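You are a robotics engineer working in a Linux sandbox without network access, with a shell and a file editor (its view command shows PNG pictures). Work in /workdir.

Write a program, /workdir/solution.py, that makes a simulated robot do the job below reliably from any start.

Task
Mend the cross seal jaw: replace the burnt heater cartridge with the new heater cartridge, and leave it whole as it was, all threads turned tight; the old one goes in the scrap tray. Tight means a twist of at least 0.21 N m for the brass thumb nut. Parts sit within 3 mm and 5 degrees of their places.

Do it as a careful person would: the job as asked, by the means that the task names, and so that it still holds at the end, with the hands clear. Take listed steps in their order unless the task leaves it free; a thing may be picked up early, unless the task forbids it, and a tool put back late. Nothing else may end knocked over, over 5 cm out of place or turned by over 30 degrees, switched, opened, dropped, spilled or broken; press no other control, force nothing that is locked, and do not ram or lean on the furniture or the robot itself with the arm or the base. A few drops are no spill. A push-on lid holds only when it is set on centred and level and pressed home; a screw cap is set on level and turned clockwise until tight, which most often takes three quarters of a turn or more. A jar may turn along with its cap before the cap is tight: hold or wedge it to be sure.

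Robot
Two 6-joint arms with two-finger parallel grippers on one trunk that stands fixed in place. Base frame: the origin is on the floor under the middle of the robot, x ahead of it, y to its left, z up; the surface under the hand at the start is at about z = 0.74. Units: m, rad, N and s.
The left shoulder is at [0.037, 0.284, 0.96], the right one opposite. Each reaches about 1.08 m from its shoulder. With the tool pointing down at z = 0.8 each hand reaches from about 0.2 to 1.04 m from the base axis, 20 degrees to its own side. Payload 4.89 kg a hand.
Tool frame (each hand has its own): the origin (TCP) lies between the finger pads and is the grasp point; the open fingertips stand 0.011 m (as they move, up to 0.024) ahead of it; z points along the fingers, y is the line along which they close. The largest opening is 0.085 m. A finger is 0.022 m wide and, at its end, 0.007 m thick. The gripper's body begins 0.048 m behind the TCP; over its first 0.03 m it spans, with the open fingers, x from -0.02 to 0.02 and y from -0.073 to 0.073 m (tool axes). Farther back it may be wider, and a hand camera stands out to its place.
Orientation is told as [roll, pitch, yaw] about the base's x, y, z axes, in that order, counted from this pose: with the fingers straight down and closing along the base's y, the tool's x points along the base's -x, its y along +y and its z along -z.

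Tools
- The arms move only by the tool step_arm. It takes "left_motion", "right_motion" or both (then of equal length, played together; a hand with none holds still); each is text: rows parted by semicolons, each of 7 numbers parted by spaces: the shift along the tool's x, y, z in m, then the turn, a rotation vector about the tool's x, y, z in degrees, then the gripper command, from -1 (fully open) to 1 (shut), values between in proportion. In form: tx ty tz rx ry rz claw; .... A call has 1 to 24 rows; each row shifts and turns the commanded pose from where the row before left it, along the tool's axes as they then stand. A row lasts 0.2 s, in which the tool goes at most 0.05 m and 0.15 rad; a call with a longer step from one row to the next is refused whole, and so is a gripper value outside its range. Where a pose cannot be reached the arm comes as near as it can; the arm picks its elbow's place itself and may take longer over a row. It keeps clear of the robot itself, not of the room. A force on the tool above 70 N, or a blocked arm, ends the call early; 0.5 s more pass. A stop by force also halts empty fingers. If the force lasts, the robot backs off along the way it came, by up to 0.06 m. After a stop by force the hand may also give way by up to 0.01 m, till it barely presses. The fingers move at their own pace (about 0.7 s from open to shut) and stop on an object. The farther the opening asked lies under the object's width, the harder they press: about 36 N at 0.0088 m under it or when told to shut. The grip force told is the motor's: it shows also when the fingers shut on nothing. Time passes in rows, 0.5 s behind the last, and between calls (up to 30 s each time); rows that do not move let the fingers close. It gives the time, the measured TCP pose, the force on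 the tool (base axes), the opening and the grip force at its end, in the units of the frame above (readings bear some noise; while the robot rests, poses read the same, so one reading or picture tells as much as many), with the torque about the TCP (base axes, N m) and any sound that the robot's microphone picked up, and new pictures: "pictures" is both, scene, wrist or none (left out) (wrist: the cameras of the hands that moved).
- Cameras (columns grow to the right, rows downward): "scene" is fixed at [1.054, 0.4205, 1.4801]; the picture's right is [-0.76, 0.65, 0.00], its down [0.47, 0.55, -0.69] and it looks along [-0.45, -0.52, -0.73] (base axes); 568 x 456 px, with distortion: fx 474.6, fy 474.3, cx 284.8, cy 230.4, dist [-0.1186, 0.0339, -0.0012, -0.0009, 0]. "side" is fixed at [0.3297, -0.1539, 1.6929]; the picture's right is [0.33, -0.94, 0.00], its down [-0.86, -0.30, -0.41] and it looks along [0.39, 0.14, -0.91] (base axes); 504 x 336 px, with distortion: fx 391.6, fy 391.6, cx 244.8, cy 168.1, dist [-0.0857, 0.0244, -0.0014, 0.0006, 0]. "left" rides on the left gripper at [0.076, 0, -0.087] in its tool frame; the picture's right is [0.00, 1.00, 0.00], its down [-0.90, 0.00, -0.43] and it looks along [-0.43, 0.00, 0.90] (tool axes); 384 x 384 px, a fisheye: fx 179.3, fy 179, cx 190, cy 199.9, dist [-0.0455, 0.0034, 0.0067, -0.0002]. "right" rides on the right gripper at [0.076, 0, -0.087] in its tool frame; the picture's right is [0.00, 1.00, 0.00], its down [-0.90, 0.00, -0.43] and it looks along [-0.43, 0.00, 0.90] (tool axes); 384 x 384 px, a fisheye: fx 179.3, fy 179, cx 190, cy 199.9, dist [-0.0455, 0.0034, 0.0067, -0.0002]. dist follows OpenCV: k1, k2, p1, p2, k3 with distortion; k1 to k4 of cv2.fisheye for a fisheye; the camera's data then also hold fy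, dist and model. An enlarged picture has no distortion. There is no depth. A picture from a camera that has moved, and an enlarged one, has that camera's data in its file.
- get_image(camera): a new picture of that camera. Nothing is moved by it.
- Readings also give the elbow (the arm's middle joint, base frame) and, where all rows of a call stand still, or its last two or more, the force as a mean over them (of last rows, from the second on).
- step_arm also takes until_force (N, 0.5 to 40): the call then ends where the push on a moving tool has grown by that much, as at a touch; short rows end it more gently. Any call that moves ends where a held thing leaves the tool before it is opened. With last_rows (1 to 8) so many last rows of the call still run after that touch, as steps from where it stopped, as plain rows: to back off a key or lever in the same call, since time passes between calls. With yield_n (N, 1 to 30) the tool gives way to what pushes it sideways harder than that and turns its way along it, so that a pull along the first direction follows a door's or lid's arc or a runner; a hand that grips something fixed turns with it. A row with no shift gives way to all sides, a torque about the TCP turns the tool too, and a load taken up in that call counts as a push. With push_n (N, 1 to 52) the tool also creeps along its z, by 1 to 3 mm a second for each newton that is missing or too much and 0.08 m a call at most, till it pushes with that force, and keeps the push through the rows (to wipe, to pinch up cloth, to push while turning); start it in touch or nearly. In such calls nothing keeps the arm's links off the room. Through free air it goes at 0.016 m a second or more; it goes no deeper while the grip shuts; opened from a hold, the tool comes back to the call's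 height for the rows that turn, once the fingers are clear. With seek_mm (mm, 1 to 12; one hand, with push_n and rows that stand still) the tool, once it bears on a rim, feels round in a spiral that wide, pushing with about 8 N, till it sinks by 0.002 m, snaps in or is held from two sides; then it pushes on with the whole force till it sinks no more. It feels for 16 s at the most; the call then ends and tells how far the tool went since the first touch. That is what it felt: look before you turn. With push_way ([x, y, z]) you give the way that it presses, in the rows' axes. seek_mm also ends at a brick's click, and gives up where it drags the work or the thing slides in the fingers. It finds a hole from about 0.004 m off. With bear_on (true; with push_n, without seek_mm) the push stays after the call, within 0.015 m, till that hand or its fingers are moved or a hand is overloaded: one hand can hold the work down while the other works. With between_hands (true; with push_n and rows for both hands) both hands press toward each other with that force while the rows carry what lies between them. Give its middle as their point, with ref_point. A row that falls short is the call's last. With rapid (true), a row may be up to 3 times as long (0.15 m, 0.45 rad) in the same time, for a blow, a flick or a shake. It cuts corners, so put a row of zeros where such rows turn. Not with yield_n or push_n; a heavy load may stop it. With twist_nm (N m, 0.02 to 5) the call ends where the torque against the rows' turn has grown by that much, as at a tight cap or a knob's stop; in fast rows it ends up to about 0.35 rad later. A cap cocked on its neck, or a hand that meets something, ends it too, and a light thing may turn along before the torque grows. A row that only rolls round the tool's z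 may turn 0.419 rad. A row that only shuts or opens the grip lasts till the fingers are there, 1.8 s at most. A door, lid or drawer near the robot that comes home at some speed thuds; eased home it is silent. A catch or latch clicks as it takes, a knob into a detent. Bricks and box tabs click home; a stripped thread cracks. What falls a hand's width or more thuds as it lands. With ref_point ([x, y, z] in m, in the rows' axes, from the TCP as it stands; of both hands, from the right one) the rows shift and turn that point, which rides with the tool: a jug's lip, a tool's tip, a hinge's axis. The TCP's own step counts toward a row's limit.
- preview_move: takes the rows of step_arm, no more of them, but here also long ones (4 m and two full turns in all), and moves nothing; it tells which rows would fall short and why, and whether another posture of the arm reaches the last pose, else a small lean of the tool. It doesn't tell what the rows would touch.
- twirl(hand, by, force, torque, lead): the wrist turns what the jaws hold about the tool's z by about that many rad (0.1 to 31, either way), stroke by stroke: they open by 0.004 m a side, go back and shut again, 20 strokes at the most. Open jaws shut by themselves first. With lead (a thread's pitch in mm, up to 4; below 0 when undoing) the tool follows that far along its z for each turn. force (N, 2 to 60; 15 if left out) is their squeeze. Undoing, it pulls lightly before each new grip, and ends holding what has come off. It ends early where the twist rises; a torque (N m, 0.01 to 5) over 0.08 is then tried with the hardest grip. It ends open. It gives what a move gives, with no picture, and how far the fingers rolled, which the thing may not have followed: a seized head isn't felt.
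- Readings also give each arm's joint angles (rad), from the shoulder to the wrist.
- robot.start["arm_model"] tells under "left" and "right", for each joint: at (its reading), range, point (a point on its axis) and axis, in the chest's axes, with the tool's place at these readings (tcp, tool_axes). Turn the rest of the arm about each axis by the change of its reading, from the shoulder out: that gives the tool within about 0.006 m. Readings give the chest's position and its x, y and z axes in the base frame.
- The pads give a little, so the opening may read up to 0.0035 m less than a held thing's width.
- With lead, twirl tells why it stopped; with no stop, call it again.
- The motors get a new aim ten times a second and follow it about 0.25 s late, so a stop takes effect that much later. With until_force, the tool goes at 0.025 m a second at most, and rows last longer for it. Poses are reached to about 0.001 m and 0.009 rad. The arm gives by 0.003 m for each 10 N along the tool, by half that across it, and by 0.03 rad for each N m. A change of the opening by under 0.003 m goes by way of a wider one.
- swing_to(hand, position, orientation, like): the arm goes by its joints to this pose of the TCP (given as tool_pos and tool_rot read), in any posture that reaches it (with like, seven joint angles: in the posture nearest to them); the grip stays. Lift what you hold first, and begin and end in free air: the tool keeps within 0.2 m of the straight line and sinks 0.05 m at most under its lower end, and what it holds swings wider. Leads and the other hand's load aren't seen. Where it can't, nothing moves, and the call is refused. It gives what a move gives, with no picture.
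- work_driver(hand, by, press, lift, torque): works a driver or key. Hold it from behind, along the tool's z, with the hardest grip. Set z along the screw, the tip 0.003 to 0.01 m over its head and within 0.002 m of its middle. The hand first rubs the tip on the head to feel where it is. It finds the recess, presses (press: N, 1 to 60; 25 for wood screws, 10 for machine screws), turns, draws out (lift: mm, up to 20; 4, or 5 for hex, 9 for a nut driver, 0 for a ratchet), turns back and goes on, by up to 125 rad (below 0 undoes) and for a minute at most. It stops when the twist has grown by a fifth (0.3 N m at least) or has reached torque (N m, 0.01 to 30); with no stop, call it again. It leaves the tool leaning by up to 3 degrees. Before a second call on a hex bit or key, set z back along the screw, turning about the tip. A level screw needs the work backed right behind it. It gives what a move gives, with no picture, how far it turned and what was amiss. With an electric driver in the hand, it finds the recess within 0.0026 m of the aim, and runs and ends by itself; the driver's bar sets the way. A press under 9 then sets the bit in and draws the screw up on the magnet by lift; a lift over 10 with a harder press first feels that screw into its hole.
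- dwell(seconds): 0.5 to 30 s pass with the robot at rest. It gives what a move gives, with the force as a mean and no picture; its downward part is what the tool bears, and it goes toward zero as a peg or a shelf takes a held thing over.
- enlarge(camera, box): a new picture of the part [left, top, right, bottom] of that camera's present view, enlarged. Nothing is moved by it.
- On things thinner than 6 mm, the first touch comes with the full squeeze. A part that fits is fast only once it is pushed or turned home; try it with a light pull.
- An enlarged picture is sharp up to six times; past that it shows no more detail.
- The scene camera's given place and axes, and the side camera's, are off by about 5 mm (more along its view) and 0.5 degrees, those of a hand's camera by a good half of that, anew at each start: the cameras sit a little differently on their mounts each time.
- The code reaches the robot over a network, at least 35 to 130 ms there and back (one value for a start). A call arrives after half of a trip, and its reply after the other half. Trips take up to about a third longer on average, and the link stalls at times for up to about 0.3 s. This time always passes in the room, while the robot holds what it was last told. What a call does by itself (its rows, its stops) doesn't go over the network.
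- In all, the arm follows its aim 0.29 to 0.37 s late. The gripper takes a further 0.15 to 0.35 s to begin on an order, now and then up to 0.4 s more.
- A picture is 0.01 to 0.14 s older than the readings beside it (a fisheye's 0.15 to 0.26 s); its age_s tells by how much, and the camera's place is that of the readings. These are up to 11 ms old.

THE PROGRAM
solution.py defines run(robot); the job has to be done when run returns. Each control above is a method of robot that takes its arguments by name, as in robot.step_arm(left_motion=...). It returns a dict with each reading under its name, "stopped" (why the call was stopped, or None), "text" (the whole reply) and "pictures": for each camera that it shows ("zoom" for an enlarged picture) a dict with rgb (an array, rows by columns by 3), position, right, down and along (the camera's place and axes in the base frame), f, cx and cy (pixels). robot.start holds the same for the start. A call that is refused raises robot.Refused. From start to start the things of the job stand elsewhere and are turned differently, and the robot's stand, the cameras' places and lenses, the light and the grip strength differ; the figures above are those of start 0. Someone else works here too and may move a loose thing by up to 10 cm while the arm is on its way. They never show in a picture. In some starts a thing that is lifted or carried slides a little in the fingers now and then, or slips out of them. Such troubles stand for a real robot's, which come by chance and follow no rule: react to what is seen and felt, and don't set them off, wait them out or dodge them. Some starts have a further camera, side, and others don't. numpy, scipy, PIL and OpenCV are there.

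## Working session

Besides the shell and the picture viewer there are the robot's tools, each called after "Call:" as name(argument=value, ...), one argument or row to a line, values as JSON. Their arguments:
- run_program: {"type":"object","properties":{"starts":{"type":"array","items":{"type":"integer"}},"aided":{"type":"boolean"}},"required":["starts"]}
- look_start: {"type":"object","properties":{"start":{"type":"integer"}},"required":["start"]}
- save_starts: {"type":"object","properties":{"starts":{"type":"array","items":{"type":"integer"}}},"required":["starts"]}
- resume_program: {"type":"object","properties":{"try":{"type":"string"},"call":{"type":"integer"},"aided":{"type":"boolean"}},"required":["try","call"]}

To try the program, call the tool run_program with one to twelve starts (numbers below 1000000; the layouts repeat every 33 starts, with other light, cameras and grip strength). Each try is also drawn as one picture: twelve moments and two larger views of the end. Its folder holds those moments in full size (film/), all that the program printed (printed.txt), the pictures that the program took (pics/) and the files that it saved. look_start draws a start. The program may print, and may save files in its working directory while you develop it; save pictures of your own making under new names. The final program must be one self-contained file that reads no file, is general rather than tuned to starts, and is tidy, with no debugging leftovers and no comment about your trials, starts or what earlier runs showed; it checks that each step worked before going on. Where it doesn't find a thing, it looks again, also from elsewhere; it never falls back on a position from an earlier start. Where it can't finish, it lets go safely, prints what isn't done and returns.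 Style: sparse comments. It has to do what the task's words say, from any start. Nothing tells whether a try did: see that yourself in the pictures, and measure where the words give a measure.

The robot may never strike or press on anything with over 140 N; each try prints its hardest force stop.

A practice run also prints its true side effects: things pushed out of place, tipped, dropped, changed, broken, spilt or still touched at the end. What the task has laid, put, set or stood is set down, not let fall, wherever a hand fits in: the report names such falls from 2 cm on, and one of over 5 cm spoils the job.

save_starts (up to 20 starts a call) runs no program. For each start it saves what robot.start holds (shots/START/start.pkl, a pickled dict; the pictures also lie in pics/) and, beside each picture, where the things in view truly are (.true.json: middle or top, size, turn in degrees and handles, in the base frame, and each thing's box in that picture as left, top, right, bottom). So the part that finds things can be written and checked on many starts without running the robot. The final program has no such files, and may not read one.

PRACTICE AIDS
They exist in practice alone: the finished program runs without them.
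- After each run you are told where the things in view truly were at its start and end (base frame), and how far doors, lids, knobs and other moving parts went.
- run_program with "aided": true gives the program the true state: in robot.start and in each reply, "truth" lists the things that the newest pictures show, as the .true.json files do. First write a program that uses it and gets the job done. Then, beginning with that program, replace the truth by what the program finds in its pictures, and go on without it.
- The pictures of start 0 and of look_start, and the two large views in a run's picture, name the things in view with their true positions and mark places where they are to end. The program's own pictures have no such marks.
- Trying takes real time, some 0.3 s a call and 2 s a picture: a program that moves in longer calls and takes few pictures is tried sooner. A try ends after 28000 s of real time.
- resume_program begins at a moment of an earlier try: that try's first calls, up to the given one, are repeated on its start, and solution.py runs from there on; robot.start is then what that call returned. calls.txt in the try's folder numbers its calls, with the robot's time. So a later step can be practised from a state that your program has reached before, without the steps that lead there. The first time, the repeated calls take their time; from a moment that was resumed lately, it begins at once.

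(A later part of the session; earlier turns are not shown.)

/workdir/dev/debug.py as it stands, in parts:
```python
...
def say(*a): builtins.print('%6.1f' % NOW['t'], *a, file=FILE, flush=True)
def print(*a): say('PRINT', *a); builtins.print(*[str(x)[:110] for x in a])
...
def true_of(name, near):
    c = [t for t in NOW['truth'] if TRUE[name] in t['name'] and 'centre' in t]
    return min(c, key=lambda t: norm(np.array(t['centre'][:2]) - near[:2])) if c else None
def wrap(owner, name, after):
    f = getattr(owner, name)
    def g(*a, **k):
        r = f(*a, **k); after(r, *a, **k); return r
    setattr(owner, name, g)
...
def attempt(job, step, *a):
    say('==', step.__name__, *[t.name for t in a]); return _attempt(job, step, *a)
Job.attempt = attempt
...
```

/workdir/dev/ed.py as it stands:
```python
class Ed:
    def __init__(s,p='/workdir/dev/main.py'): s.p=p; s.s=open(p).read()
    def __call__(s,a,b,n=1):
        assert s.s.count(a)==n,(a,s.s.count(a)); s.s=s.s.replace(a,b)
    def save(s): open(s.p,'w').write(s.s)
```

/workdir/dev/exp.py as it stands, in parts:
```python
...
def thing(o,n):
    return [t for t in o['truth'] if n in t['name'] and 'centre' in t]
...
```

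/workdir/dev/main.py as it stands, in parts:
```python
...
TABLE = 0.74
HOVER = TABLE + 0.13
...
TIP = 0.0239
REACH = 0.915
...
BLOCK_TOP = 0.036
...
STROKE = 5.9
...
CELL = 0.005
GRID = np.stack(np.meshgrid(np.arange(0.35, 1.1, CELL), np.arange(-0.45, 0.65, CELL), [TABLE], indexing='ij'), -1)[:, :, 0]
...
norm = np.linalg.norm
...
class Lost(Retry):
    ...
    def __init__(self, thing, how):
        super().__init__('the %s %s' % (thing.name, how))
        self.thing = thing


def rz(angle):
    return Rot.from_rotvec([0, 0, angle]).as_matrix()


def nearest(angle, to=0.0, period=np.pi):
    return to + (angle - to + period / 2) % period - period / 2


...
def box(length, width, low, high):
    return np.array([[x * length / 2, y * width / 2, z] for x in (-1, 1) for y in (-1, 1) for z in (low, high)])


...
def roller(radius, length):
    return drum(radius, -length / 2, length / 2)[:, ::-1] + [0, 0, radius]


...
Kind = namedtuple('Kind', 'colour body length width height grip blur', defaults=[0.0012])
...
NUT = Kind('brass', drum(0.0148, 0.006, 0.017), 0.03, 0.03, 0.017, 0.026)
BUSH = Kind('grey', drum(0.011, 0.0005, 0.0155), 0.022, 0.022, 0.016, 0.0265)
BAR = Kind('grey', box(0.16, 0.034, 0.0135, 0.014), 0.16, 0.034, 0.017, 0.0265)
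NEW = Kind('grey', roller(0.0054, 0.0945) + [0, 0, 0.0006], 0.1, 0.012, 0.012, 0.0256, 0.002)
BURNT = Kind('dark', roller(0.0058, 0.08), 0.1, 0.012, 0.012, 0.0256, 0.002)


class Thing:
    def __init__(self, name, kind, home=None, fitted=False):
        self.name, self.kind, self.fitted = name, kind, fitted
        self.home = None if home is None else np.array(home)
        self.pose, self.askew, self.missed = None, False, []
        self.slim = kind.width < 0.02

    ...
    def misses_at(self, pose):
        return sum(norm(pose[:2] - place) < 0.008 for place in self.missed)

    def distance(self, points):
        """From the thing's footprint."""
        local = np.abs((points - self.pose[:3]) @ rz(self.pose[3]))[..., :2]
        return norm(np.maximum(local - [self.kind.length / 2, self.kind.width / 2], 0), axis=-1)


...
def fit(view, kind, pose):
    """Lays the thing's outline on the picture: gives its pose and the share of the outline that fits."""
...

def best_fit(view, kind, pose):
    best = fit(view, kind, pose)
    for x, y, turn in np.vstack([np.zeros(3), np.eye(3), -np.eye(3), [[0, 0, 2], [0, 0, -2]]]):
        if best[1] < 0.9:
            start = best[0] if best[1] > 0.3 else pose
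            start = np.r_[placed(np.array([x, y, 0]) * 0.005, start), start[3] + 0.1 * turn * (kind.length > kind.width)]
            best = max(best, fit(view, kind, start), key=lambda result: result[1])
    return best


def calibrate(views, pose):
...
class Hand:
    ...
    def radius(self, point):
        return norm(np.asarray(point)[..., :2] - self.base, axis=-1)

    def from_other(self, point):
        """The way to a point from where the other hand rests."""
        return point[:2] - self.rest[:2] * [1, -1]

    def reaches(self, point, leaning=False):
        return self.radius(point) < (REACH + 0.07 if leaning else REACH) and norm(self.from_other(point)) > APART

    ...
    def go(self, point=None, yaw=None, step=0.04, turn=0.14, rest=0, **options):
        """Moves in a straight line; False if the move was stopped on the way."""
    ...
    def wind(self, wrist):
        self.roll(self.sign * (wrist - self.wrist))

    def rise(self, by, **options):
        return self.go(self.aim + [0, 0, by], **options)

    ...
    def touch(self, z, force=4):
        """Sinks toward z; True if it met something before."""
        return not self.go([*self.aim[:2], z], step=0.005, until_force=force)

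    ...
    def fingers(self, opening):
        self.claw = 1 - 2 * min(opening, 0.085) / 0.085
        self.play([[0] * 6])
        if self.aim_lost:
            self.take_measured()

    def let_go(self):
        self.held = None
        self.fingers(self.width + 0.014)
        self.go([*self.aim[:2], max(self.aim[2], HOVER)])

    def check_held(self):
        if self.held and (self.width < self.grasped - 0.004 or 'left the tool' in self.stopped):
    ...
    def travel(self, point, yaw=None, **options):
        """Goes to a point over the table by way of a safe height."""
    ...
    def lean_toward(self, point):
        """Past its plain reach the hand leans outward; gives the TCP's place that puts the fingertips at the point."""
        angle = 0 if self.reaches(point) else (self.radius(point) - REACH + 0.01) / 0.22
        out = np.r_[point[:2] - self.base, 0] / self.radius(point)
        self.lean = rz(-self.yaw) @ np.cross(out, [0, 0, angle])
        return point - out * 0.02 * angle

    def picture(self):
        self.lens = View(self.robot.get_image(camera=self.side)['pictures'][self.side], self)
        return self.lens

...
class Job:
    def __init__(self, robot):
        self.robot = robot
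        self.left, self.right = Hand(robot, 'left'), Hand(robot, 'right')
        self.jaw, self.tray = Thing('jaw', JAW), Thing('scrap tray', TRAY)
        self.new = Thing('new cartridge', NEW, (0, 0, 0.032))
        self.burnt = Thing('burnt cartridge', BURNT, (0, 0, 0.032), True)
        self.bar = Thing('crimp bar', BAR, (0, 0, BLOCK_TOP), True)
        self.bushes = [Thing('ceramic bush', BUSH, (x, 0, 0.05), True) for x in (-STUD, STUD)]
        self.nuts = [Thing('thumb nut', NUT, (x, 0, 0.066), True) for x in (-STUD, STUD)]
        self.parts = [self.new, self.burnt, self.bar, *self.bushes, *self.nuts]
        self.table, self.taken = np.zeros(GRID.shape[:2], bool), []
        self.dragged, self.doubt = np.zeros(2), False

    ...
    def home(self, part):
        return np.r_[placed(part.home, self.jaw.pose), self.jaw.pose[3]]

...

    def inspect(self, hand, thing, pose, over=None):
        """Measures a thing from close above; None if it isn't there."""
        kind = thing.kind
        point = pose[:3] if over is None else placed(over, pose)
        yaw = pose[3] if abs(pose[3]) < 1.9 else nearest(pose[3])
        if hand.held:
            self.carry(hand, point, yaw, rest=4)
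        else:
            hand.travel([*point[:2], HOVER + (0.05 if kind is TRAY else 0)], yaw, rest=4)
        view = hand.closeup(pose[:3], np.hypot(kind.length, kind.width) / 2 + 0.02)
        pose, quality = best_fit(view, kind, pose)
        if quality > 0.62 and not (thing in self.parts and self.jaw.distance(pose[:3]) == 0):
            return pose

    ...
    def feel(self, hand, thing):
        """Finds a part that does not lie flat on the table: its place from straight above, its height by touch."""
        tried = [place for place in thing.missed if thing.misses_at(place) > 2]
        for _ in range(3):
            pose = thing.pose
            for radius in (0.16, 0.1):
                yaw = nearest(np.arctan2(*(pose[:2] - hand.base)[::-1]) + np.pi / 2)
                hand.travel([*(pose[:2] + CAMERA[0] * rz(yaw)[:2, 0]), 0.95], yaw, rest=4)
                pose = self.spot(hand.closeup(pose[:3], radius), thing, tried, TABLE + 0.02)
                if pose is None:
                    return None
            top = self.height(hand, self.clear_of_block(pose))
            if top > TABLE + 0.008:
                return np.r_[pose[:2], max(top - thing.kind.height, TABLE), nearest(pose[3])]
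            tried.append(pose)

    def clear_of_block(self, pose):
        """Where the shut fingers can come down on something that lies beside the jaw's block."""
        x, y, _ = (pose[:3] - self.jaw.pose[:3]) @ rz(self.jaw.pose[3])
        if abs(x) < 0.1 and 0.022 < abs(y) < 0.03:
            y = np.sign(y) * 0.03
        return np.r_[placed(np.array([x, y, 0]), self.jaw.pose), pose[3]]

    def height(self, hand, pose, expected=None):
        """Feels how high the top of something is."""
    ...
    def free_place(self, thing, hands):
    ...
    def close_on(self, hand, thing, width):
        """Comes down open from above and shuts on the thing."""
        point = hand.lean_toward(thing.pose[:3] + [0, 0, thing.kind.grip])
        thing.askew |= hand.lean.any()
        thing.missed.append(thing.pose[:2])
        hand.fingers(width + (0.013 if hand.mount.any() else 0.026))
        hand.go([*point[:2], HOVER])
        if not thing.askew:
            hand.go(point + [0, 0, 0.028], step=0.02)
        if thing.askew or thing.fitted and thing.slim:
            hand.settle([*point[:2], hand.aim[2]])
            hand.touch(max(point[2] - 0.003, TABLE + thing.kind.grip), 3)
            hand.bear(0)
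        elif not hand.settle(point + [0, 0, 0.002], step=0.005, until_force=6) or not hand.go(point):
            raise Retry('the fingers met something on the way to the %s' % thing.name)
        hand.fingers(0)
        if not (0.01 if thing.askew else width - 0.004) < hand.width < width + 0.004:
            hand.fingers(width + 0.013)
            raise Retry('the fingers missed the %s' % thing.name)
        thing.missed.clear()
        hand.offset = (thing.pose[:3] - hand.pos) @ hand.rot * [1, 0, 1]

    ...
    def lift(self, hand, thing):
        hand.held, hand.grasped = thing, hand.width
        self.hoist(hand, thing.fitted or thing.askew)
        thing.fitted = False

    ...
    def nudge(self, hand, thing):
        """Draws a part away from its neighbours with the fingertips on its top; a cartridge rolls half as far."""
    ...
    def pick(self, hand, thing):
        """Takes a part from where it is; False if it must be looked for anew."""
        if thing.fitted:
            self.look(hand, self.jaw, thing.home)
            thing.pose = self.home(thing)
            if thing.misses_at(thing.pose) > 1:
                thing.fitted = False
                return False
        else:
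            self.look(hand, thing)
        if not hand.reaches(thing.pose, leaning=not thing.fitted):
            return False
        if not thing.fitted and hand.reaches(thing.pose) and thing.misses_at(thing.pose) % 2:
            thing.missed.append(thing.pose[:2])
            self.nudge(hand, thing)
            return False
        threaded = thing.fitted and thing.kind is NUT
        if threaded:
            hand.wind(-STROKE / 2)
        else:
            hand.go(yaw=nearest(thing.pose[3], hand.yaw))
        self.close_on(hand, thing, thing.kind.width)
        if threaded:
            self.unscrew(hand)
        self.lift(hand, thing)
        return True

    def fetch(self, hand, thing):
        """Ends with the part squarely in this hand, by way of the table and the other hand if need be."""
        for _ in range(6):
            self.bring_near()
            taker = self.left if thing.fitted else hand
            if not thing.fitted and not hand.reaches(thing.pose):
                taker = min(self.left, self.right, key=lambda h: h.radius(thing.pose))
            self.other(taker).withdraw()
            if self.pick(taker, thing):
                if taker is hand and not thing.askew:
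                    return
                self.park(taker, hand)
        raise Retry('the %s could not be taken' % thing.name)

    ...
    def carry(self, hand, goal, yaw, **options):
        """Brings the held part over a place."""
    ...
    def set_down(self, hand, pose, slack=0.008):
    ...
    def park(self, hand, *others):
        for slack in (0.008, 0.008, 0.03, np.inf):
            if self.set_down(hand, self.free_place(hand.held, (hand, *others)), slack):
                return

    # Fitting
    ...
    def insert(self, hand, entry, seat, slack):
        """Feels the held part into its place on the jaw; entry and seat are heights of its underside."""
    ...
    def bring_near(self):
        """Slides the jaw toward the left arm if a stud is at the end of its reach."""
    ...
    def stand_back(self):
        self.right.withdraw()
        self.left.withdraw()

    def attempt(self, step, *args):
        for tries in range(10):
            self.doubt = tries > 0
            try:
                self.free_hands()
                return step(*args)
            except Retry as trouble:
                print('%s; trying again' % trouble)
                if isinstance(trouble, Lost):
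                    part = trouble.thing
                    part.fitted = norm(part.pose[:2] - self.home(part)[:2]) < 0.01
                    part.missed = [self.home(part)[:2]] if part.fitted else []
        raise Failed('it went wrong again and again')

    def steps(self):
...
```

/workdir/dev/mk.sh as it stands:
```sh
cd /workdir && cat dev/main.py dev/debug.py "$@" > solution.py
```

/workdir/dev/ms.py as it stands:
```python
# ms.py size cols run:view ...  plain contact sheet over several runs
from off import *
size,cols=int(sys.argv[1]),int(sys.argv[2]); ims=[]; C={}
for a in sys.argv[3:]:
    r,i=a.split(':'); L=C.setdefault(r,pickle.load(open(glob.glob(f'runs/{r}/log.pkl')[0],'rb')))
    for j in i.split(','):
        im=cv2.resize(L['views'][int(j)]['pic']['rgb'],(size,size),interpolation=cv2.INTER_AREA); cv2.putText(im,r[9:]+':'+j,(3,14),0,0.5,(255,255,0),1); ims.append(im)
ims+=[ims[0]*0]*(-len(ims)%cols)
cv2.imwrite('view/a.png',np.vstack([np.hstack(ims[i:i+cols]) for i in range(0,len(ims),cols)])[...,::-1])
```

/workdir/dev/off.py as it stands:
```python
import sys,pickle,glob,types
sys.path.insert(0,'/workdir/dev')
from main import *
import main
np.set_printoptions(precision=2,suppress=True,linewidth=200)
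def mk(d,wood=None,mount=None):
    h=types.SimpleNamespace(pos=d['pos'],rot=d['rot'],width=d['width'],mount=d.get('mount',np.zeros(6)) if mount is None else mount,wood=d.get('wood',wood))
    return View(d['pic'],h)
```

```bash
cd /workdir; cat > /tmp/t.py <<'E'
import sys; sys.path.insert(0,'/workdir/dev')
from off import *
import time
EDGE={'bush':(BUSH,Kind('grey', roller(0.011, 0.016), 0.016, 0.022, 0.022, 0.0295)),
'thumb nut':(NUT,Kind('brass', roller(0.0148, 0.011), 0.011, 0.03, 0.03, 0.033)),
'crimp bar':(BAR,Kind('grey', box(0.16, 0.015, 0.0335, 0.034), 0.16, 0.017, 0.034, 0.042))}
def test(tag,d,name,near=None):
    v=mk(d); ts=[t for t in d['truth'] if name in t['name'] and 'centre' in t]
    if not ts: return
    t=min(ts,key=lambda t:norm(np.array(t['centre'][:2])-(d['pos'][:2] if near is None else near)))
    c=np.array(t['centre']); up,edge=EDGE[name]
    p=np.r_[c[:2]+[0.003,-0.002],TABLE,np.radians(t['yaw'])+0.05 if name=='crimp bar' else 0.3]
    a=best_fit(v,up,p); t0=time.time()
    b=max((best_fit(v,edge,p+[0,0,0,k]) for k in ([0] if name=='crimp bar' else np.arange(0,np.pi,0.52))),key=lambda r:r[1])
    print(tag,name,'tilt',t['tilt'],'yaw',t['yaw'],'z %.0f'%((c[2]-TABLE)*1e3),'up q %.2f'%a[1],'edge q %.2f'%b[1],'err',(b[0][:2]-c[:2])*1e3,'yaw %.0f'%np.degrees(nearest(b[0][3])),'%.1fs'%(time.time()-t0))
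for r,name,vs in (('029_start1010','bush',(31,32)),('029_start998','bush',(28,29)),('029_start1010','crimp bar',(38,39)),('029_start1010','thumb nut',(16,17,21,22)),('029_start998','thumb nut',(23,24))):
    L=pickle.load(open(f'runs/{r}/log.pkl','rb'))
    for i in vs: test(r[9:]+':%d'%i,L['views'][i],name)
for r in sorted(glob.glob('runs/028_*'))[:12]:
    L=pickle.load(open(r+'/log.pkl','rb')); done=set()
    for f in L['fits']:
        k=f['kind'] and {'NUT':'thumb nut','BUSH':'bush','BAR':'crimp bar'}.get(f['kind'][0])
        if k and k not in done and f['result'][1]>0.6: done.add(k); test(r[14:]+':%d'%f['view'],L['views'][f['view']],k,f['result'][0][:2])
E
python3 /tmp/t.py | awk '{print}' | cut -c1-120
```

```text
1010:31 bush tilt 90 yaw -97.0 z 10 up q 0.88 edge q 1.00 err [-1.1  0.7] yaw -8 3.1s
1010:32 bush tilt 90 yaw -97.0 z 10 up q 0.80 edge q 1.00 err [-0.9   0.28] yaw -8 3.7s
998:28 bush tilt 90 yaw -35.0 z 10 up q 0.69 edge q 0.89 err [-0.85 -0.05] yaw 57 6.6s
998:29 bush tilt 90 yaw -35.0 z 10 up q 0.91 edge q 0.81 err [-0.58 -0.74] yaw 56 6.8s
1010:38 crimp bar tilt 90 yaw -153.0 z 17 up q 0.46 edge q 0.64 err [0.06 0.12] yaw 27 0.8s
1010:39 crimp bar tilt 90 yaw -153.0 z 17 up q 0.17 edge q 0.84 err [ 0.31 -0.3 ] yaw 27 0.9s
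1010:16 thumb nut tilt 146 yaw 179.0 z 15 up q 0.74 edge q 0.53 err [1.98 2.67] yaw 40 5.5s
1010:17 thumb nut tilt 146 yaw 179.0 z 15 up q 0.89 edge q 0.50 err [1.17 1.95] yaw 45 5.2s
1010:21 thumb nut tilt 180 yaw 14.0 z 8 up q 0.92 edge q 0.49 err [-1.13  0.79] yaw 2 5.3s
1010:22 thumb nut tilt 180 yaw 14.0 z 8 up q 0.86 edge q 0.57 err [-0.94  0.7 ] yaw 68 5.4s
998:23 thumb nut tilt 180 yaw 151.0 z 8 up q 0.89 edge q 0.49 err [-1.01 -0.98] yaw -2 4.2s
998:24 thumb nut tilt 180 yaw 151.0 z 8 up q 0.93 edge q 0.51 err [-0.03 -1.15] yaw 60 5.5s
1000:27 crimp bar tilt 0 yaw -96.0 z 8 up q 0.91 edge q 0.00 err [ 7.95 -0.15] yaw 84 0.5s
1000:29 bush tilt 0 yaw -96.0 z 8 up q 1.00 edge q 0.60 err [-0.46  0.23] yaw 38 5.8s
1000:33 thumb nut tilt 0 yaw 30.0 z 8 up q 1.00 edge q 0.49 err [0.83 1.31] yaw 66 4.6s
1004:31 crimp bar tilt 0 yaw -90.0 z 8 up q 0.99 edge q 0.00 err [7.27 1.08] yaw 89 0.6s
1004:33 bush tilt 0 yaw -90.0 z 8 up q 1.00 edge q 0.62 err [-0.02  1.18] yaw 41 6.6s
1004:37 thumb nut tilt 0 yaw 36.0 z 8 up q 1.00 edge q 0.49 err [-0.73 -1.23] yaw 70 5.7s
1007:27 crimp bar tilt 0 yaw -91.0 z 8 up q 0.97 edge q 0.00 err [7.61 0.59] yaw 89 0.9s
1007:29 bush tilt 0 yaw -79.0 z 8 up q 1.00 edge q 0.63 err [-0.37  1.77] yaw -39 4.9s
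1007:33 thumb nut tilt 0 yaw 42.0 z 8 up q 1.00 edge q 0.49 err [-0.29  1.82] yaw 72 5.8s
1008:27 crimp bar tilt 0 yaw -127.0 z 8 up q 0.97 edge q 0.00 err [ 7.43 -3.55] yaw 53 0.7s
1008:29 bush tilt 0 yaw -127.0 z 8 up q 1.00 edge q 0.59 err [0.56 1.23] yaw 8 7.3s
1008:33 thumb nut tilt 0 yaw 5.0 z 8 up q 1.00 edge q 0.51 err [-0.14  0.55] yaw 79 5.3s
1010:28 crimp bar tilt 0 yaw -112.0 z 8 up q 0.96 edge q 0.00 err [ 7.99 -1.28] yaw 68 1.2s
1010:35 bush tilt 0 yaw -156.0 z 8 up q 1.00 edge q 0.64 err [0.06 0.45] yaw 66 4.7s
1010:39 thumb nut tilt 0 yaw -10.0 z 8 up q 1.00 edge q 0.48 err [-0.    0.44] yaw 54 6.2s
1011:27 crimp bar tilt 0 yaw -51.0 z 8 up q 0.95 edge q 0.00 err [2.9  2.14] yaw -43 0.7s
1011:29 bush tilt 0 yaw -51.0 z 8 up q 1.00 edge q 0.67 err [-0.32  0.85] yaw -37 6.2s
1011:37 thumb nut tilt 0 yaw 73.0 z 8 up q 1.00 edge q 0.51 err [0.55 0.7 ] yaw 82 5.5s
1012:31 crimp bar tilt 0 yaw -65.0 z 8 up q 0.98 edge q 0.00 err [6.93 3.86] yaw -65 0.7s
1012:33 bush tilt 0 yaw -65.0 z 8 up q 1.00 edge q 0.69 err [-0.47  1.25] yaw -51 6.7s
1012:37 thumb nut tilt 0 yaw 54.0 z 8 up q 0.99 edge q 0.51 err [-0.06 -0.19] yaw 68 5.8s
1013:31 crimp bar tilt 0 yaw -112.0 z 8 up q 0.99 edge q 0.00 err [ 7.28 -1.65] yaw 68 0.9s
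1013:33 bush tilt 0 yaw -112.0 z 8 up q 1.00 edge q 0.61 err [-0.79  1.28] yaw 15 4.5s
1013:37 thumb nut tilt 0 yaw 21.0 z 8 up q 0.99 edge q 0.49 err [-0.84 -0.52] yaw 76 6.7s
1014:37 crimp bar tilt 0 yaw -12.0 z 8 up q 0.99 edge q 0.00 err [-0.3  0.9] yaw -5 0.5s
1014:39 bush tilt 0 yaw -21.0 z 8 up q 1.00 edge q 0.68 err [-0.9   0.67] yaw 42 6.0s
1014:43 thumb nut tilt 0 yaw 102.0 z 8 up q 1.00 edge q 0.48 err [0.39 1.58] yaw 67 4.6s
996:28 crimp bar tilt 0 yaw -111.0 z 8 up q 1.00 edge q 0.00 err [ 8.03 -1.74] yaw 69 0.9s
996:30 bush tilt 0 yaw -111.0 z 8 up q 1.00 edge q 0.61 err [0.66 0.85] yaw -68 5.5s
996:34 thumb nut tilt 0 yaw 18.0 z 8 up q 1.00 edge q 0.48 err [0.63 1.52] yaw 61 5.1s
998:27 crimp bar tilt 0 yaw -74.0 z 8 up q 0.99 edge q 0.00 err [4.89 0.75] yaw -71 0.8s
998:29 bush tilt 0 yaw -74.0 z 8 up q 1.00 edge q 0.70 err [-0.38  1.32] yaw -78 5.0s
998:33 thumb nut tilt 0 yaw 41.0 z 8 up q 1.00 edge q 0.47 err [-0.   -0.98] yaw -85 6.6s
999:30 crimp bar tilt 0 yaw -76.0 z 8 up q 0.98 edge q 0.00 err [4.53 0.71] yaw -73 0.9s
999:32 bush tilt 0 yaw -76.0 z 8 up q 1.00 edge q 0.73 err [-0.13  1.53] yaw -78 5.5s
999:36 thumb nut tilt 0 yaw 36.0 z 8 up q 1.00 edge q 0.49 err [-0.31 -1.48] yaw 68 5.7s
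```

```bash
cd /workdir/dev; cp main.py main_v3.py; cat > /tmp/e.py <<'E'
from ed import Ed
rep=Ed()
rep('''BURNT = Kind('dark', roller(0.0058, 0.08), 0.1, 0.012, 0.012, 0.0256, 0.002)
''','''BURNT = Kind('dark', roller(0.0058, 0.08), 0.1, 0.012, 0.012, 0.0256, 0.002)
NUT_ON_EDGE = Kind('brass', roller(0.0148, 0.011), 0.011, 0.03, 0.03, 0.033)
BUSH_ON_EDGE = Kind('grey', roller(0.011, 0.016), 0.016, 0.022, 0.022, 0.0295)
BAR_ON_EDGE = Kind('grey', box(0.16, 0.015, 0.0335, 0.034), 0.16, 0.017, 0.034, 0.042, 0.002)
''')
rep('''    def __init__(self, name, kind, home=None, fitted=False):
        self.name, self.kind, self.fitted = name, kind, fitted
        self.home = None if home is None else np.array(home)
        self.pose, self.askew, self.missed = None, False, []
''','''    def __init__(self, name, kind, home=None, fitted=False, on_edge=None):
        self.name, self.kind, self.fitted, self.on_edge = name, kind, fitted, on_edge
        self.home = None if home is None else np.array(home)
        self.pose, self.askew, self.fallen, self.missed = None, False, False, []
''')
rep('''def best_fit(view, kind, pose):
    best = fit(view, kind, pose)
''','''def best_fit(view, kind, pose):
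    turns = np.linspace(-1.3, 1.3, 7) if kind.length < kind.width else [0]
    best = max((fit(view, kind, pose + [0, 0, 0, turn]) for turn in turns), key=lambda result: result[1])
''')
rep('''            best = max(best, fit(view, kind, start), key=lambda result: result[1])
    return best
''','''            best = max(best, fit(view, kind, start), key=lambda result: result[1])
    best[0][3] = nearest(best[0][3], pose[3])
    return best
''')
rep('''    def from_other(self, point):''','''    def across(self, point):
        """The yaw that lies square to the arm at a point."""
        return np.arctan2(*(point[:2] - self.base)[::-1]) + np.pi / 2

    def from_other(self, point):''')
rep('''yaw = nearest(np.arctan2(*(pose[:2] - hand.base)[::-1]) + np.pi / 2)''','''yaw = nearest(hand.across(pose))''')
rep('''        self.fingers(self.width + 0.014)
''','''        self.fingers(self.width + 0.014)
        if self.lean.any():
            self.go(self.aim - 0.03 * self.axes[:, 2], step=0.01)
''')
rep('''        """Past its plain reach the hand leans outward; gives the TCP's place that puts the fingertips at the point."""
        angle = 0 if self.reaches(point) else (self.radius(point) - REACH + 0.01) / 0.22
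        out = np.r_[point[:2] - self.base, 0] / self.radius(point)
        self.lean = rz(-self.yaw) @ np.cross(out, [0, 0, angle])
        return point - out * 0.02 * angle
''','''        """Past its plain reach the hand leans outward."""
        angle = 0 if self.reaches(point) else (self.radius(point) - REACH + 0.01) / 0.22
        self.lean = -angle * rz(self.across(point) - self.yaw)[:, 0]
''')
rep('''        point = hand.lean_toward(thing.pose[:3] + [0, 0, thing.kind.grip])
        thing.askew |= hand.lean.any()
''','''        point = thing.pose[:3] + [0, 0, thing.kind.grip] + np.cross(rz(hand.yaw) @ hand.lean, [0, 0, 0.02])
        thing.askew |= hand.lean.any()
''')
rep('''< hand.width < width + 0.004:''','''< hand.width < width + 0.006:''')
rep('''Thing('crimp bar', BAR, (0, 0, BLOCK_TOP), True)''','''Thing('crimp bar', BAR, (0, 0, BLOCK_TOP), True, BAR_ON_EDGE)''')
rep('''(x, 0, 0.05), True)''','''(x, 0, 0.05), True, BUSH_ON_EDGE)''')
rep('''(x, 0, 0.066), True)''','''(x, 0, 0.066), True, NUT_ON_EDGE)''')
rep('''    def inspect(self, hand, thing, pose, over=None):''','''    def inspect(self, hand, thing, pose, over=None, shapes=None):''')
rep('''        pose, quality = best_fit(view, kind, pose)
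''','''        shapes = shapes or ([kind, thing.on_edge] if thing.fallen else [kind])
        pose, quality = max((best_fit(view, shape, pose) for shape in shapes), key=lambda result: result[1])
''')
rep('''    def clear_of_block(self, pose):
        """Where the shut fingers can come down on something that lies beside the jaw's block."""
        x, y, _ = (pose[:3] - self.jaw.pose[:3]) @ rz(self.jaw.pose[3])
''','''    def on_jaw(self, pose):
        return (pose[:3] - self.jaw.pose[:3]) @ rz(self.jaw.pose[3])

    def clear_of_block(self, pose):
        """Where the shut fingers can come down on something that lies beside the jaw's block."""
        x, y, _ = self.on_jaw(pose)
''')
rep('''        if not thing.fitted and hand.reaches(thing.pose) and thing.misses_at(thing.pose) % 2:
            thing.missed.append(thing.pose[:2])
            self.nudge(hand, thing)
            return False
        threaded = thing.fitted and thing.kind is NUT
        if threaded:
            hand.wind(-STROKE / 2)
        else:
            hand.go(yaw=nearest(thing.pose[3], hand.yaw))
''','''        if not thing.fitted and hand.reaches(thing.pose):
            if thing.misses_at(thing.pose) % 2:
                thing.missed.append(thing.pose[:2])
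                self.nudge(hand, thing)
                return False
            near_jaw = self.jaw.distance(thing.pose[:3]) < 0.04
            if near_jaw and thing.kind.length == thing.kind.width:
                x, y, _ = np.abs(self.on_jaw(thing.pose))
                thing.pose[3] = self.jaw.pose[3] + np.pi / 2 * (y > max(0.02, x - 0.065))
            if thing.fallen and hand is self.left and not (thing.askew or near_jaw):
                self.stand_up(hand, thing)
                return False
        thing.askew |= thing.fallen
        threaded = thing.fitted and thing.kind is NUT
        if threaded:
            hand.wind(-STROKE / 2)
        else:
            hand.go(yaw=nearest(thing.pose[3], hand.yaw))
        hand.lean_toward(thing.pose)
''')
rep('''        for _ in range(6):
            self.bring_near()''','''        for _ in range(10):
            self.bring_near()''')
rep('''            if self.set_down(hand, self.free_place(hand.held, (hand, *others)), slack):
                return
''','''            if self.set_down(hand, self.free_place(hand.held, (hand, *others)), slack + 0.012 * hand.held.askew):
                return

    # Righting a fallen part

    def open_place(self, hand, thing):
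        """The place with most room for the hand to lean across the arm."""
        room = ndimage.minimum_filter1d(self.room(thing), int(0.28 / CELL), axis=1)
        room -= 3 * np.maximum(hand.radius(GRID) - 0.78, 0)
        point = GRID[np.unravel_index(room.argmax(), room.shape)]
        return np.r_[point, min(hand.across(point), 1.7)]

    def is_inverted(self, hand, nut):
        """The fingertips shut on the narrow hub of a nut that lies upside down, and centre it."""
        hand.travel([*nut.pose[:2], HOVER], nearest(nut.pose[3] + np.pi / 2))
        hand.fingers(0.05)
        hand.touch(TABLE + TIP + 0.013)
        hand.fingers(0)
        narrow, nut.pose = hand.width < 0.024, np.r_[hand.pos[:2], TABLE, hand.yaw]
        hand.let_go()
        return narrow

    def stand_up(self, hand, thing):
        """Gives the part a quarter turn if it needs one: the hand grips it, leans over and sets it down."""
        place, shape = self.open_place(hand, thing), thing.kind
        if self.height(hand, thing.pose) > TABLE + shape.height + 0.003:
            pose, shape = self.inspect(hand, thing, thing.pose, shapes=[thing.on_edge]), thing.on_edge
            thing.pose = (thing.pose if pose is None else pose) + [0, 0, shape.grip - thing.kind.grip, 0]
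        elif shape is NUT and self.is_inverted(hand, thing):
            self.close_on(hand, thing, shape.width)
            self.lift(hand, thing)
            self.set_down(hand, place, np.inf)
            hand.lean = np.array([0, -0.44, 0])
        else:
            thing.fallen = False
            return
        hand.go(yaw=nearest(thing.pose[3], hand.yaw))
        self.close_on(hand, thing, shape.width)
        self.lift(hand, thing)
        self.carry(hand, place, place[3])
        hand.lean = np.array([0.7, 0, 0] if thing is self.bar else [0, 1.05, 0])
        self.set_down(hand, place - [0, 0, 0.004, 0], np.inf)
''')
rep('''                    part.missed = [self.home(part)[:2]] if part.fitted else []
''','''                    part.missed = [self.home(part)[:2]] if part.fitted else []
                    part.fallen = not part.slim
''')
rep.save()
E
PYTHONPATH=.:$PYTHONPATH python3 /tmp/e.py; python3 - <<'E'
import sys; sys.path.insert(0,'/workdir/dev')
from main import *
# check lean formula equivalence
for yaw in (0,0.7,-1.2):
  p=np.array([0.9,0.1,0.74]); base=np.array([0.06,0.42]); out=np.r_[p[:2]-base,0]/norm(p[:2]-base)
  a=0.2; print(rz(-yaw)@np.cross(out,[0,0,a]), -a*rz(np.arctan2(out[1],out[0])+np.pi/2-yaw)[:,0])
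E
```

```text
[-0.07119907 -0.18689755  0.        ] [-0.07119907 -0.18689755 -0.        ]
[-0.17485875 -0.09707943  0.        ] [-0.17485875 -0.09707943 -0.        ]
[ 0.14839629 -0.13408409  0.        ] [ 0.14839629 -0.13408409 -0.        ]
```

```bash
cd /workdir/dev; cat >> debug.py <<'E'
def _stood(r, job, hand, thing):
    hand.picture(); t = true_of(thing.name, thing.pose)
    say(' stood', thing.name, 'fallen', thing.fallen, thing.pose * [1000, 1000, 1000, 57.3], t and (np.array(t['centre']) * 1000, t['tilt'], t['yaw']))
wrap(Job, 'stand_up', _stood)
wrap(Job, 'is_inverted', lambda r, job, hand, nut: say(' inverted', r))
E
cat > x_tip.py <<'E'

def _run(robot):
    job = Job(robot); h = job.left
    job.attempt(job.find_tray); job.attempt(job.survey)
    for thing in (*job.nuts, *job.bushes, job.bar):
        job.attempt(job.fetch, h, thing)
        if thing in (job.nuts[1], job.bushes[1]):
            job.park(h); continue
        place = job.open_place(h, thing)
        if thing is job.bar:
            job.carry(h, place, place[3]); h.lean = np.array([1.4, 0, 0]); h.go([*place[:2], HOVER]); h.touch(TABLE + 0.02, 2); h.rise(0.004)
            say('bar let go at', h.pos[2] - TABLE); thing.pose = place; h.let_go()
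        else:
            job.set_down(h, place); h.lean = np.array([0, -0.44, 0]); job.close_on(h, thing, thing.kind.width); job.lift(h, thing)
            job.carry(h, place, place[3]); h.lean = np.array([0, 1.05, 0]); job.set_down(h, place - [0, 0, 0.004, 0], np.inf)
        thing.fallen = True; _stood(None, job, h, thing)
        job.attempt(job.take_off, thing); _stood(None, job, h, thing)
    job.stand_back()
E
sh mk.sh dev/x_tip.py
```

```text
(no output)
```

Call:
run_program(
  starts=[0,998],
  aided=true,
)

```text
start 0: the program ran to its end; ended at 63 s after 40 calls; force stops 0; side effects: none; picture: runs/031_start0/film.png
truly, at the start (base frame, m): spare jaw block middle [0.658, 0.058, 0.78], turned -164.0 degrees; new heater cartridge middle [0.725, 0.19, 0.746], turned -22.0 degrees; ribbed crimp bar middle [0.658, 0.058, 0.784], turned -164.0 degrees; ceramic bush middle [0.723, 0.077, 0.798], turned -164.0 degrees; ceramic bush middle [0.592, 0.04, 0.798], turned -164.0 degrees; brass thumb nut middle [0.723, 0.077, 0.814], turned -164.0 degrees; brass thumb nut middle [0.592, 0.04, 0.814], turned -164.0 degrees; scrap tray top [0.795, -0.2, 0.744], turned -90.0 degrees; scrap tray middle [0.795, -0.2, 0.756], turned -90.0 degrees
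truly, at the end (base frame, m): spare jaw block middle [0.658, 0.058, 0.78], turned -164.0 degrees; new heater cartridge middle [0.725, 0.19, 0.746], turned -22.0 degrees; ribbed crimp bar middle [0.658, 0.058, 0.784], turned -164.0 degrees; ceramic bush middle [0.723, 0.077, 0.798], turned -164.0 degrees; ceramic bush middle [0.592, 0.04, 0.798], turned -164.0 degrees; brass thumb nut middle [0.723, 0.077, 0.814], turned -164.0 degrees; brass thumb nut middle [0.592, 0.04, 0.814], turned -164.0 degrees; scrap tray top [0.795, -0.2, 0.744], turned -90.0 degrees; jaw leaflet middle [1.02, -0.025, 0.873], turned -88.0 degrees; scrap tray middle [0.795, -0.2, 0.756], turned -90.0 degrees
CRASH AttributeError: 'Hand' object has no attribute 'name'

start 998: the program ran to its end; ended at 64 s after 43 calls; force stops 0; side effects: none; picture: runs/031_start998/film.png
truly, at the start (base frame, m): spare jaw block middle [0.633, 0.138, 0.78], turned -74.0 degrees; new heater cartridge middle [0.761, 0.178, 0.746], turned -93.0 degrees; ribbed crimp bar middle [0.633, 0.138, 0.784], turned -74.0 degrees; ceramic bush middle [0.614, 0.203, 0.798], turned -74.0 degrees; ceramic bush middle [0.651, 0.072, 0.798], turned -74.0 degrees; brass thumb nut middle [0.614, 0.203, 0.814], turned -74.0 degrees; brass thumb nut middle [0.651, 0.072, 0.814], turned -74.0 degrees; scrap tray top [0.745, -0.2, 0.744], turned -90.0 degrees; scrap tray middle [0.745, -0.2, 0.756], turned -90.0 degrees
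truly, at the end (base frame, m): spare jaw block middle [0.633, 0.138, 0.78], turned -74.0 degrees; new heater cartridge middle [0.761, 0.178, 0.746], turned -93.0 degrees; ribbed crimp bar middle [0.633, 0.138, 0.784], turned -74.0 degrees; ceramic bush middle [0.614, 0.203, 0.798], turned -74.0 degrees; ceramic bush middle [0.651, 0.072, 0.798], turned -74.0 degrees; brass thumb nut middle [0.614, 0.203, 0.814], turned -74.0 degrees; brass thumb nut middle [0.651, 0.072, 0.814], turned -74.0 degrees; scrap tray top [0.745, -0.2, 0.744], turned -90.0 degrees; jaw leaflet middle [1.022, 0.11, 0.873], turned -98.0 degrees; scrap tray middle [0.745, -0.2, 0.756], turned -90.0 degrees
CRASH AttributeError: 'Hand' object has no attribute 'name'
```

```bash
cd /workdir/dev; sed -i "s/\*\[t.name for t in a\]/*[getattr(t, 'name', '') for t in a]/" debug.py; sh mk.sh dev/x_tip.py
```

```text
(no output)
```

Call:
run_program(
  starts=[0,998],
  aided=true,
)

```text
start 0: the program ran to its end; ended at 1550 s after 909 calls; force stops 0; side effects: none; picture: runs/032_start0/film.png
truly, at the start (base frame, m): spare jaw block middle [0.658, 0.058, 0.78], turned -164.0 degrees; new heater cartridge middle [0.725, 0.19, 0.746], turned -22.0 degrees; ribbed crimp bar middle [0.658, 0.058, 0.784], turned -164.0 degrees; ceramic bush middle [0.723, 0.077, 0.798], turned -164.0 degrees; ceramic bush middle [0.592, 0.04, 0.798], turned -164.0 degrees; brass thumb nut middle [0.723, 0.077, 0.814], turned -164.0 degrees; brass thumb nut middle [0.592, 0.04, 0.814], turned -164.0 degrees; scrap tray top [0.795, -0.2, 0.744], turned -90.0 degrees; scrap tray middle [0.795, -0.2, 0.756], turned -90.0 degrees
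truly, at the end (base frame, m): 
the ceramic bush could not be taken; trying again
the ceramic bush could not be taken; trying again

start 998: the program ran to its end; ended at 2223 s after 1374 calls; force stops 0; side effects: none; picture: runs/032_start998/film.png
truly, at the start (base frame, m): spare jaw block middle [0.633, 0.138, 0.78], turned -74.0 degrees; new heater cartridge middle [0.761, 0.178, 0.746], turned -93.0 degrees; ribbed crimp bar middle [0.633, 0.138, 0.784], turned -74.0 degrees; ceramic bush middle [0.614, 0.203, 0.798], turned -74.0 degrees; ceramic bush middle [0.651, 0.072, 0.798], turned -74.0 degrees; brass thumb nut middle [0.614, 0.203, 0.814], turned -74.0 degrees; brass thumb nut middle [0.651, 0.072, 0.814], turned -74.0 degrees; scrap tray top [0.745, -0.2, 0.744], turned -90.0 degrees; scrap tray middle [0.745, -0.2, 0.756], turned -90.0 degrees
truly, at the end (base frame, m): spare jaw block middle [0.633, 0.138, 0.78], turned -74.0 degrees; new heater cartridge middle [0.761, 0.178, 0.746], turned -93.0 degrees; ribbed crimp bar middle [0.633, 0.138, 0.784], turned -74.0 degrees; ceramic bush middle [0.614, 0.203, 0.798], turned -74.0 degrees; ceramic bush middle [0.651, 0.072, 0.798], turned -74.0 degrees; brass thumb nut middle [0.538, -0.232, 0.748], turned -98.0 degrees; brass thumb nut middle [0.651, 0.072, 0.814], turned -74.0 degrees; scrap tray top [0.745, -0.2, 0.744], turned -90.0 degrees; scrap tray middle [0.745, -0.2, 0.756], turned -90.0 degrees
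the thumb nut slipped out of the fingers; trying again
the thumb nut could not be taken; trying again
the thumb nut could not be taken; trying again
the thumb nut slipped out of the fingers; trying again
the thumb nut slipped out of the fingers; trying again
the thumb nut slipped out of the fingers; trying again
the thumb nut could not be taken; trying again
the thumb nut slipped out of the fingers; trying again
the thumb nut slipped out of the fingers; trying again
the thumb nut could not be taken; trying again
CRASH <run_path>.Failed: it went wrong again and again
```

```bash
cd /workdir; grep -v "shut\|fast\|lifted" runs/032_start0/log.txt | cut -c1-170 | sed -n '8,75p'
```

```text
  62.5  see v15 new cartridge (0.725 0.191 -21) q 0.94 moved 0.7 err [0.4 0.6] 0.0 tilt 0 
  62.5 == fetch  thumb nut
  66.8  see v16 jaw (0.657 0.059 15) q 0.98 moved 0.2 err [0.8 1. ] -0.1 tilt 0 
 165.1  down True (0.835 0.395)
 189.6    SLID thumb nut [ 0.1  0.2 19.4] -> [ 0.1 -0.6 19.6] tilt 85 w 0.0291
 199.5  down True (0.835 0.395)
 199.5  stood thumb nut fallen True [834.  370.2 736.   88.2] (array([833., 380., 755.]), 90, -2.0)
 199.5 == take_off thumb nut
 202.8  see v18 thumb nut (0.832 0.383 85) q 0.78 moved 13.0 err [-3.   0.6] 0.0 tilt 90 
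 206.9  see v19 thumb nut (0.833 0.383 86) q 0.80 moved 0.3 err [-2.8  0.5] 0.0 tilt 90 
 218.9  tap 0.7689 None F [-0.1  0.5 -0.1]
 221.7  see v20 thumb nut (0.833 0.383 87) q 0.80 moved 0.5 err [-2.7  0.9] 0.0 tilt 90 
 238.2    SLID thumb nut [ 3.6  0.3 19.8] -> [ 3.1  0.2 19.4] tilt 150 w 0.0287
 247.5  down True (0.835 0.395)
 247.5  stood thumb nut fallen True [834.4 371.4 736.   88.2] None
 250.8  see v22 thumb nut (0.834 0.379 81) q 0.51 moved 7.3  
 253.8  see v23 thumb nut (0.834 0.380 88) q 0.49 moved 0.8  
 267.4  tap 0.7567 None F [ 0.  -0.5  0. ]
 281.5  inverted True
 304.8  down True (0.835 0.395)
 327.9    SLID thumb nut [-0.6 -0.2 19.6] -> [-0.2 -0.4 19.5] tilt 95 w 0.029
 337.8  down True (0.835 0.395)
 337.8  stood thumb nut fallen True [835.5 369.8 736.   88.2] (array([836., 379., 754.]), 90, 178.0)
 341.0  see v25 thumb nut (0.835 0.376 87) q 0.84 moved 6.1 err [3.1 0.9] 0.0 tilt 90 
 345.2  see v26 thumb nut (0.835 0.376 87) q 0.84 moved 0.3 err [3.3 1.2] 0.0 tilt 90 
 356.2  tap 0.7689 None F [ 0.  -0.3  0.1]
 358.9  see v27 thumb nut (0.835 0.376 87) q 0.84 moved 0.4 err [3.1 0.8] 0.0 tilt 90 
 377.6    SLID thumb nut [-3.5 -0.1 18.9] -> [-3.1 -0.3 18.6] tilt 30 w 0.0291
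 387.0  down True (0.835 0.395)
 387.0  stood thumb nut fallen True [835.  371.7 736.   88.2] (array([835., 385., 748.]), 0, -107.0)
 390.3  see v29 thumb nut (0.834 0.386 94) q 0.54 moved 14.5 err [-1.2  0.8] 0.0 tilt 0 
 393.3  see v30 thumb nut (0.835 0.386 74) q 0.47 moved 1.2 err [-1.4  0. ] 0.0 tilt 0 
 405.2  tap 0.7570 None F [-0.2 -0.2 -0.2]
 419.5  inverted False
 419.5  stood thumb nut fallen False [835.  383.1 740.   -1.8] (array([835., 383., 748.]), 0, -107.0)
 421.4  see v32 thumb nut (0.835 0.384 -1) q 0.99 moved 0.8 err [0.5 0.8] 0.0 tilt 0 
 444.1  down True (0.835 0.385)
 444.1  stood thumb nut fallen False [834.5 386.1 740.   -1.8] (array([835., 386., 748.]), 0, -107.0)
 444.1 == fetch  thumb nut
 447.6  see v34 jaw (0.657 0.058 15) q 0.88 moved 0.5 err [0.2 0.4] -0.1 tilt 0 
 544.6  down True (0.730 -0.030)
 544.6 == fetch  ceramic bush
 549.2  see v35 jaw (0.657 0.059 15) q 0.99 moved 0.6 err [-0.2  0.9] -0.1 tilt 0 
 572.6  down True (0.500 -0.210)
 597.2    SLID ceramic bush [ 3.9  0.2 18. ] -> [ 3.7  0.2 18.6] tilt 85 w 0.0222
 607.0  down True (0.500 -0.210)
 607.0  stood ceramic bush fallen True [ 486.6 -157.4  736.    34.9] (array([ 495., -157.,  750.]), 90, -54.0)
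 607.0 == take_off ceramic bush
 615.9  see v37 ceramic bush (0.492 -0.156 37) q 0.93 moved 5.7 err [2.  2.2] 0.0 tilt 90 
 648.5  down True (0.495 -0.155)
 650.3  see v38 ceramic bush (0.493 -0.152 35) q 0.95 moved 2.2 err [1.5 2.2] 0.0 tilt 90 
 681.7  down True (0.490 -0.150)
 684.4  see v39 ceramic bush (0.489 -0.148 36) q 0.96 moved 1.7 err [1.5 1.8] 0.0 tilt 90 
 716.1  down True (0.485 -0.150)
 717.9  see v40 ceramic bush (0.485 -0.149 38) q 0.95 moved 2.0 err [1.7 1.4] 0.0 tilt 90 
 749.8  down True (0.485 -0.150)
 751.6  see v41 ceramic bush (0.485 -0.149 38) q 0.91 moved 1.9 err [1.2 1.9] 0.0 tilt 90 
 782.8  down True (0.485 -0.150)
 784.5  see v42 ceramic bush (0.484 -0.148 39) q 0.93 moved 1.7 err [1.4 1.5] 0.0 tilt 90 
 817.7  down True (0.485 -0.150)
 819.5  see v43 ceramic bush (0.484 -0.149 41) q 0.95 moved 2.2 err [1.7 2.3] 0.0 tilt 90 
 849.5  down True (0.485 -0.150)
 852.0  see v44 ceramic bush (0.483 -0.148 40) q 0.95 moved 1.8 err [1.3 1.2] 0.0 tilt 90 
 882.1  down True (0.480 -0.150)
 884.6  see v45 ceramic bush (0.478 -0.149 39) q 0.94 moved 2.4 err [1.6 1.9] 0.0 tilt 90 
 915.9  down True (0.475 -0.150)
 917.6  see v46 ceramic bush (0.474 -0.147 39) q 0.91 moved 2.0 err [1.5 2.2] 0.0 tilt 90 
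 947.3  down True (0.475 -0.145)
```

```bash
cd /workdir; grep -v "shut\|fast\|lifted" runs/032_start998/log.txt | cut -c1-170 | sed -n '9,48p'; echo ...;  grep -v "shut\|fast\|lifted" runs/032_start0/log.txt | cut -c1-170 | tail -32
```

```text
  62.5 == fetch  thumb nut
  67.1  see v16 jaw (0.632 0.138 -74) q 0.98 moved 0.1 err [-0.3 -0.7] -0.4 tilt 0 
 160.4  down True (0.520 -0.175)
 181.7    SLID thumb nut [ 3.8 -0.1 17.3] -> [ 3.4  0.2 17.1] tilt 85 w 0.0302
 191.7  down True (0.520 -0.175)
 191.7  stood thumb nut fallen True [ 507.  -161.1  736.    37.7] (array([ 517., -158.,  755.]), 90, -52.0)
 191.7 == take_off thumb nut
 200.1  see v18 thumb nut (0.526 -0.157 35) q 0.79 moved 19.9 err [-8.2 -4.7] 0.0 tilt 90 
 204.0  see v19 thumb nut (0.526 -0.157 36) q 0.79 moved 0.2 err [-8.2 -4.4] 0.0 tilt 90 
 233.5  down True (0.525 -0.155)
 235.7  see v20 thumb nut (0.527 -0.159 35) q 0.80 moved 3.9 err [-7.3 -4.1] 0.0 tilt 90 
 256.4    SLID thumb nut [8.1 0.2 9.8] -> [ 8.9 -0.  64.1] tilt 88 w 0.029
 257.6    STOP stopped in row 3 (right hand): the held thing left the tool; the commanded pose is now the measured one
 259.0 PRINT the thumb nut slipped out of the fingers; trying again
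 259.0  end of drag F [ 0.  -0.1 -0.1] [-0.2  0.  -0.2]
 263.7  see v21 thumb nut (0.531 -0.160 -39) q 0.00 moved 0.0 err [ 232.  -119.6] 0.0 tilt 0 REJECTED
 274.3  see v23 thumb nut (0.367 0.077 34) q 0.79 moved 1.2 err [-8.2 -2.2] 0.0 tilt 90 
 280.0  see v24 thumb nut (0.368 0.080 34) q 0.81 moved 3.7 err [-8.3 -4. ] 0.0 tilt 90 
 308.7  down True (0.425 0.080)
 319.0  see v25 thumb nut (0.420 0.078 33) q 0.84 moved 5.7 err [-2.1 -0.6] 0.0 tilt 90 
 330.3  tap 0.7689 None F [ 0.5 -0.2 -0.2]
 332.9  see v26 thumb nut (0.419 0.078 32) q 0.82 moved 1.1 err [-2.6 -0. ] 0.0 tilt 90 
 351.7    SLID thumb nut [ 2.1 -0.  18.8] -> [ 2.1 -0.2 19.2] tilt 150 w 0.0294
 360.2  down True (0.495 -0.165)
 360.2  stood thumb nut fallen True [ 478.1 -153.7  736.    36.6] None
 369.2  see v28 thumb nut (0.491 -0.149 33) q 0.54 moved 13.3  
 372.5  see v29 thumb nut (0.491 -0.149 37) q 0.47 moved 1.7  
 402.1  down True (0.490 -0.150)
 404.8  see v30 thumb nut (0.493 -0.152 33) q 0.49 moved 4.3 err [-3.5 -3.8] 0.0 tilt 180 
 434.8  down True (0.490 -0.155)
 437.0  see v31 thumb nut (0.494 -0.157 33) q 0.49 moved 4.3  
 465.1  down True (0.495 -0.160)
 467.2  see v32 thumb nut (0.497 -0.164 19) q 0.47 moved 4.1  
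 495.4  down True (0.495 -0.160)
 497.0  see v33 thumb nut (0.498 -0.162 33) q 0.49 moved 4.5  
 525.5  down True (0.495 -0.160)
 527.9  see v34 thumb nut (0.498 -0.163 18) q 0.47 moved 4.4 err [-2.7 -4.9] 0.0 tilt 180 
 557.9  down True (0.500 -0.165)
 560.1  see v35 thumb nut (0.503 -0.168 34) q 0.48 moved 3.5 err [-3.7 -3.9] 0.0 tilt 180 
 587.1  down True (0.505 -0.170)
...
1238.3  down True (0.500 -0.145)
1240.7  see v58 ceramic bush (0.500 -0.143 -12) q 0.57 moved 1.9 err [0.5 1.3] 0.0 tilt 180 
1272.9  down True (0.500 -0.145)
1275.4  see v59 ceramic bush (0.499 -0.144 -18) q 0.57 moved 1.8  
1305.2  down True (0.500 -0.145)
1305.2 PRINT the ceramic bush could not be taken; trying again
1307.5  see v60 ceramic bush (0.501 -0.143 -16) q 0.58 moved 1.9  
1340.8  down True (0.500 -0.145)
1342.5  see v61 ceramic bush (0.499 -0.142 -19) q 0.59 moved 1.8 err [0.3 1.8] 0.0 tilt 180 
1375.3  down True (0.500 -0.140)
1386.2  see v62 ceramic bush (0.500 -0.140 48) q 0.76 moved 0.7 err [0.4 0.6] 0.0 tilt 180 
1398.0  tap 0.7561 None F [-0.8 -0.1 -0.3]
1398.0  stood ceramic bush fallen False [ 500.9 -138.7  740.    34.9] (array([ 501., -139.,  748.]), 180, 12.0)
1400.9  see v64 ceramic bush (0.501 -0.139 34) q 1.00 moved 0.3 err [0.1 0. ] 0.0 tilt 180 
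1424.5  down True (0.500 -0.140)
1424.5  stood ceramic bush fallen False [ 500.2 -140.7  740.    34.9] None
1424.5 == fetch  ceramic bush
1427.7  see v66 jaw (0.657 0.058 15) q 0.89 moved 0.7  
1451.6  down True (0.815 0.125)
1451.6 == fetch  crimp bar
1454.2  see v67 jaw (0.657 0.059 15) q 0.99 moved 0.7  
1481.9 bar let go at 0.05740000000000001
1486.1  stood crimp bar fallen True [595.  350.  740.   82.6] None
1486.1 == take_off crimp bar
1489.8  see v69 crimp bar (0.595 0.350 82) q 0.00 moved 0.0  REJECTED
1503.5  see v71 crimp bar (0.553 0.358 90) q 0.00 moved 3.9  
1507.2  see v72 crimp bar (0.562 0.357 81) q 0.00 moved 7.9  
1518.4  tap 0.7568 None F [0.1 0.2 0.5]
1518.4  stood crimp bar fallen False [554.5 357.1 740.   81.9] None
1521.3  see v74 crimp bar (0.555 0.357 81) q 0.94 moved 0.4  
1545.4  down True (0.555 0.360)
1545.4  stood crimp bar fallen False [555.2 359.5 740.   81.9] None
```

```bash
cd /workdir; python3 dev/ms.py 256 5 032_start0:18,22,25,29,37,69,71,72,74,62
```

```text
(no output)
```

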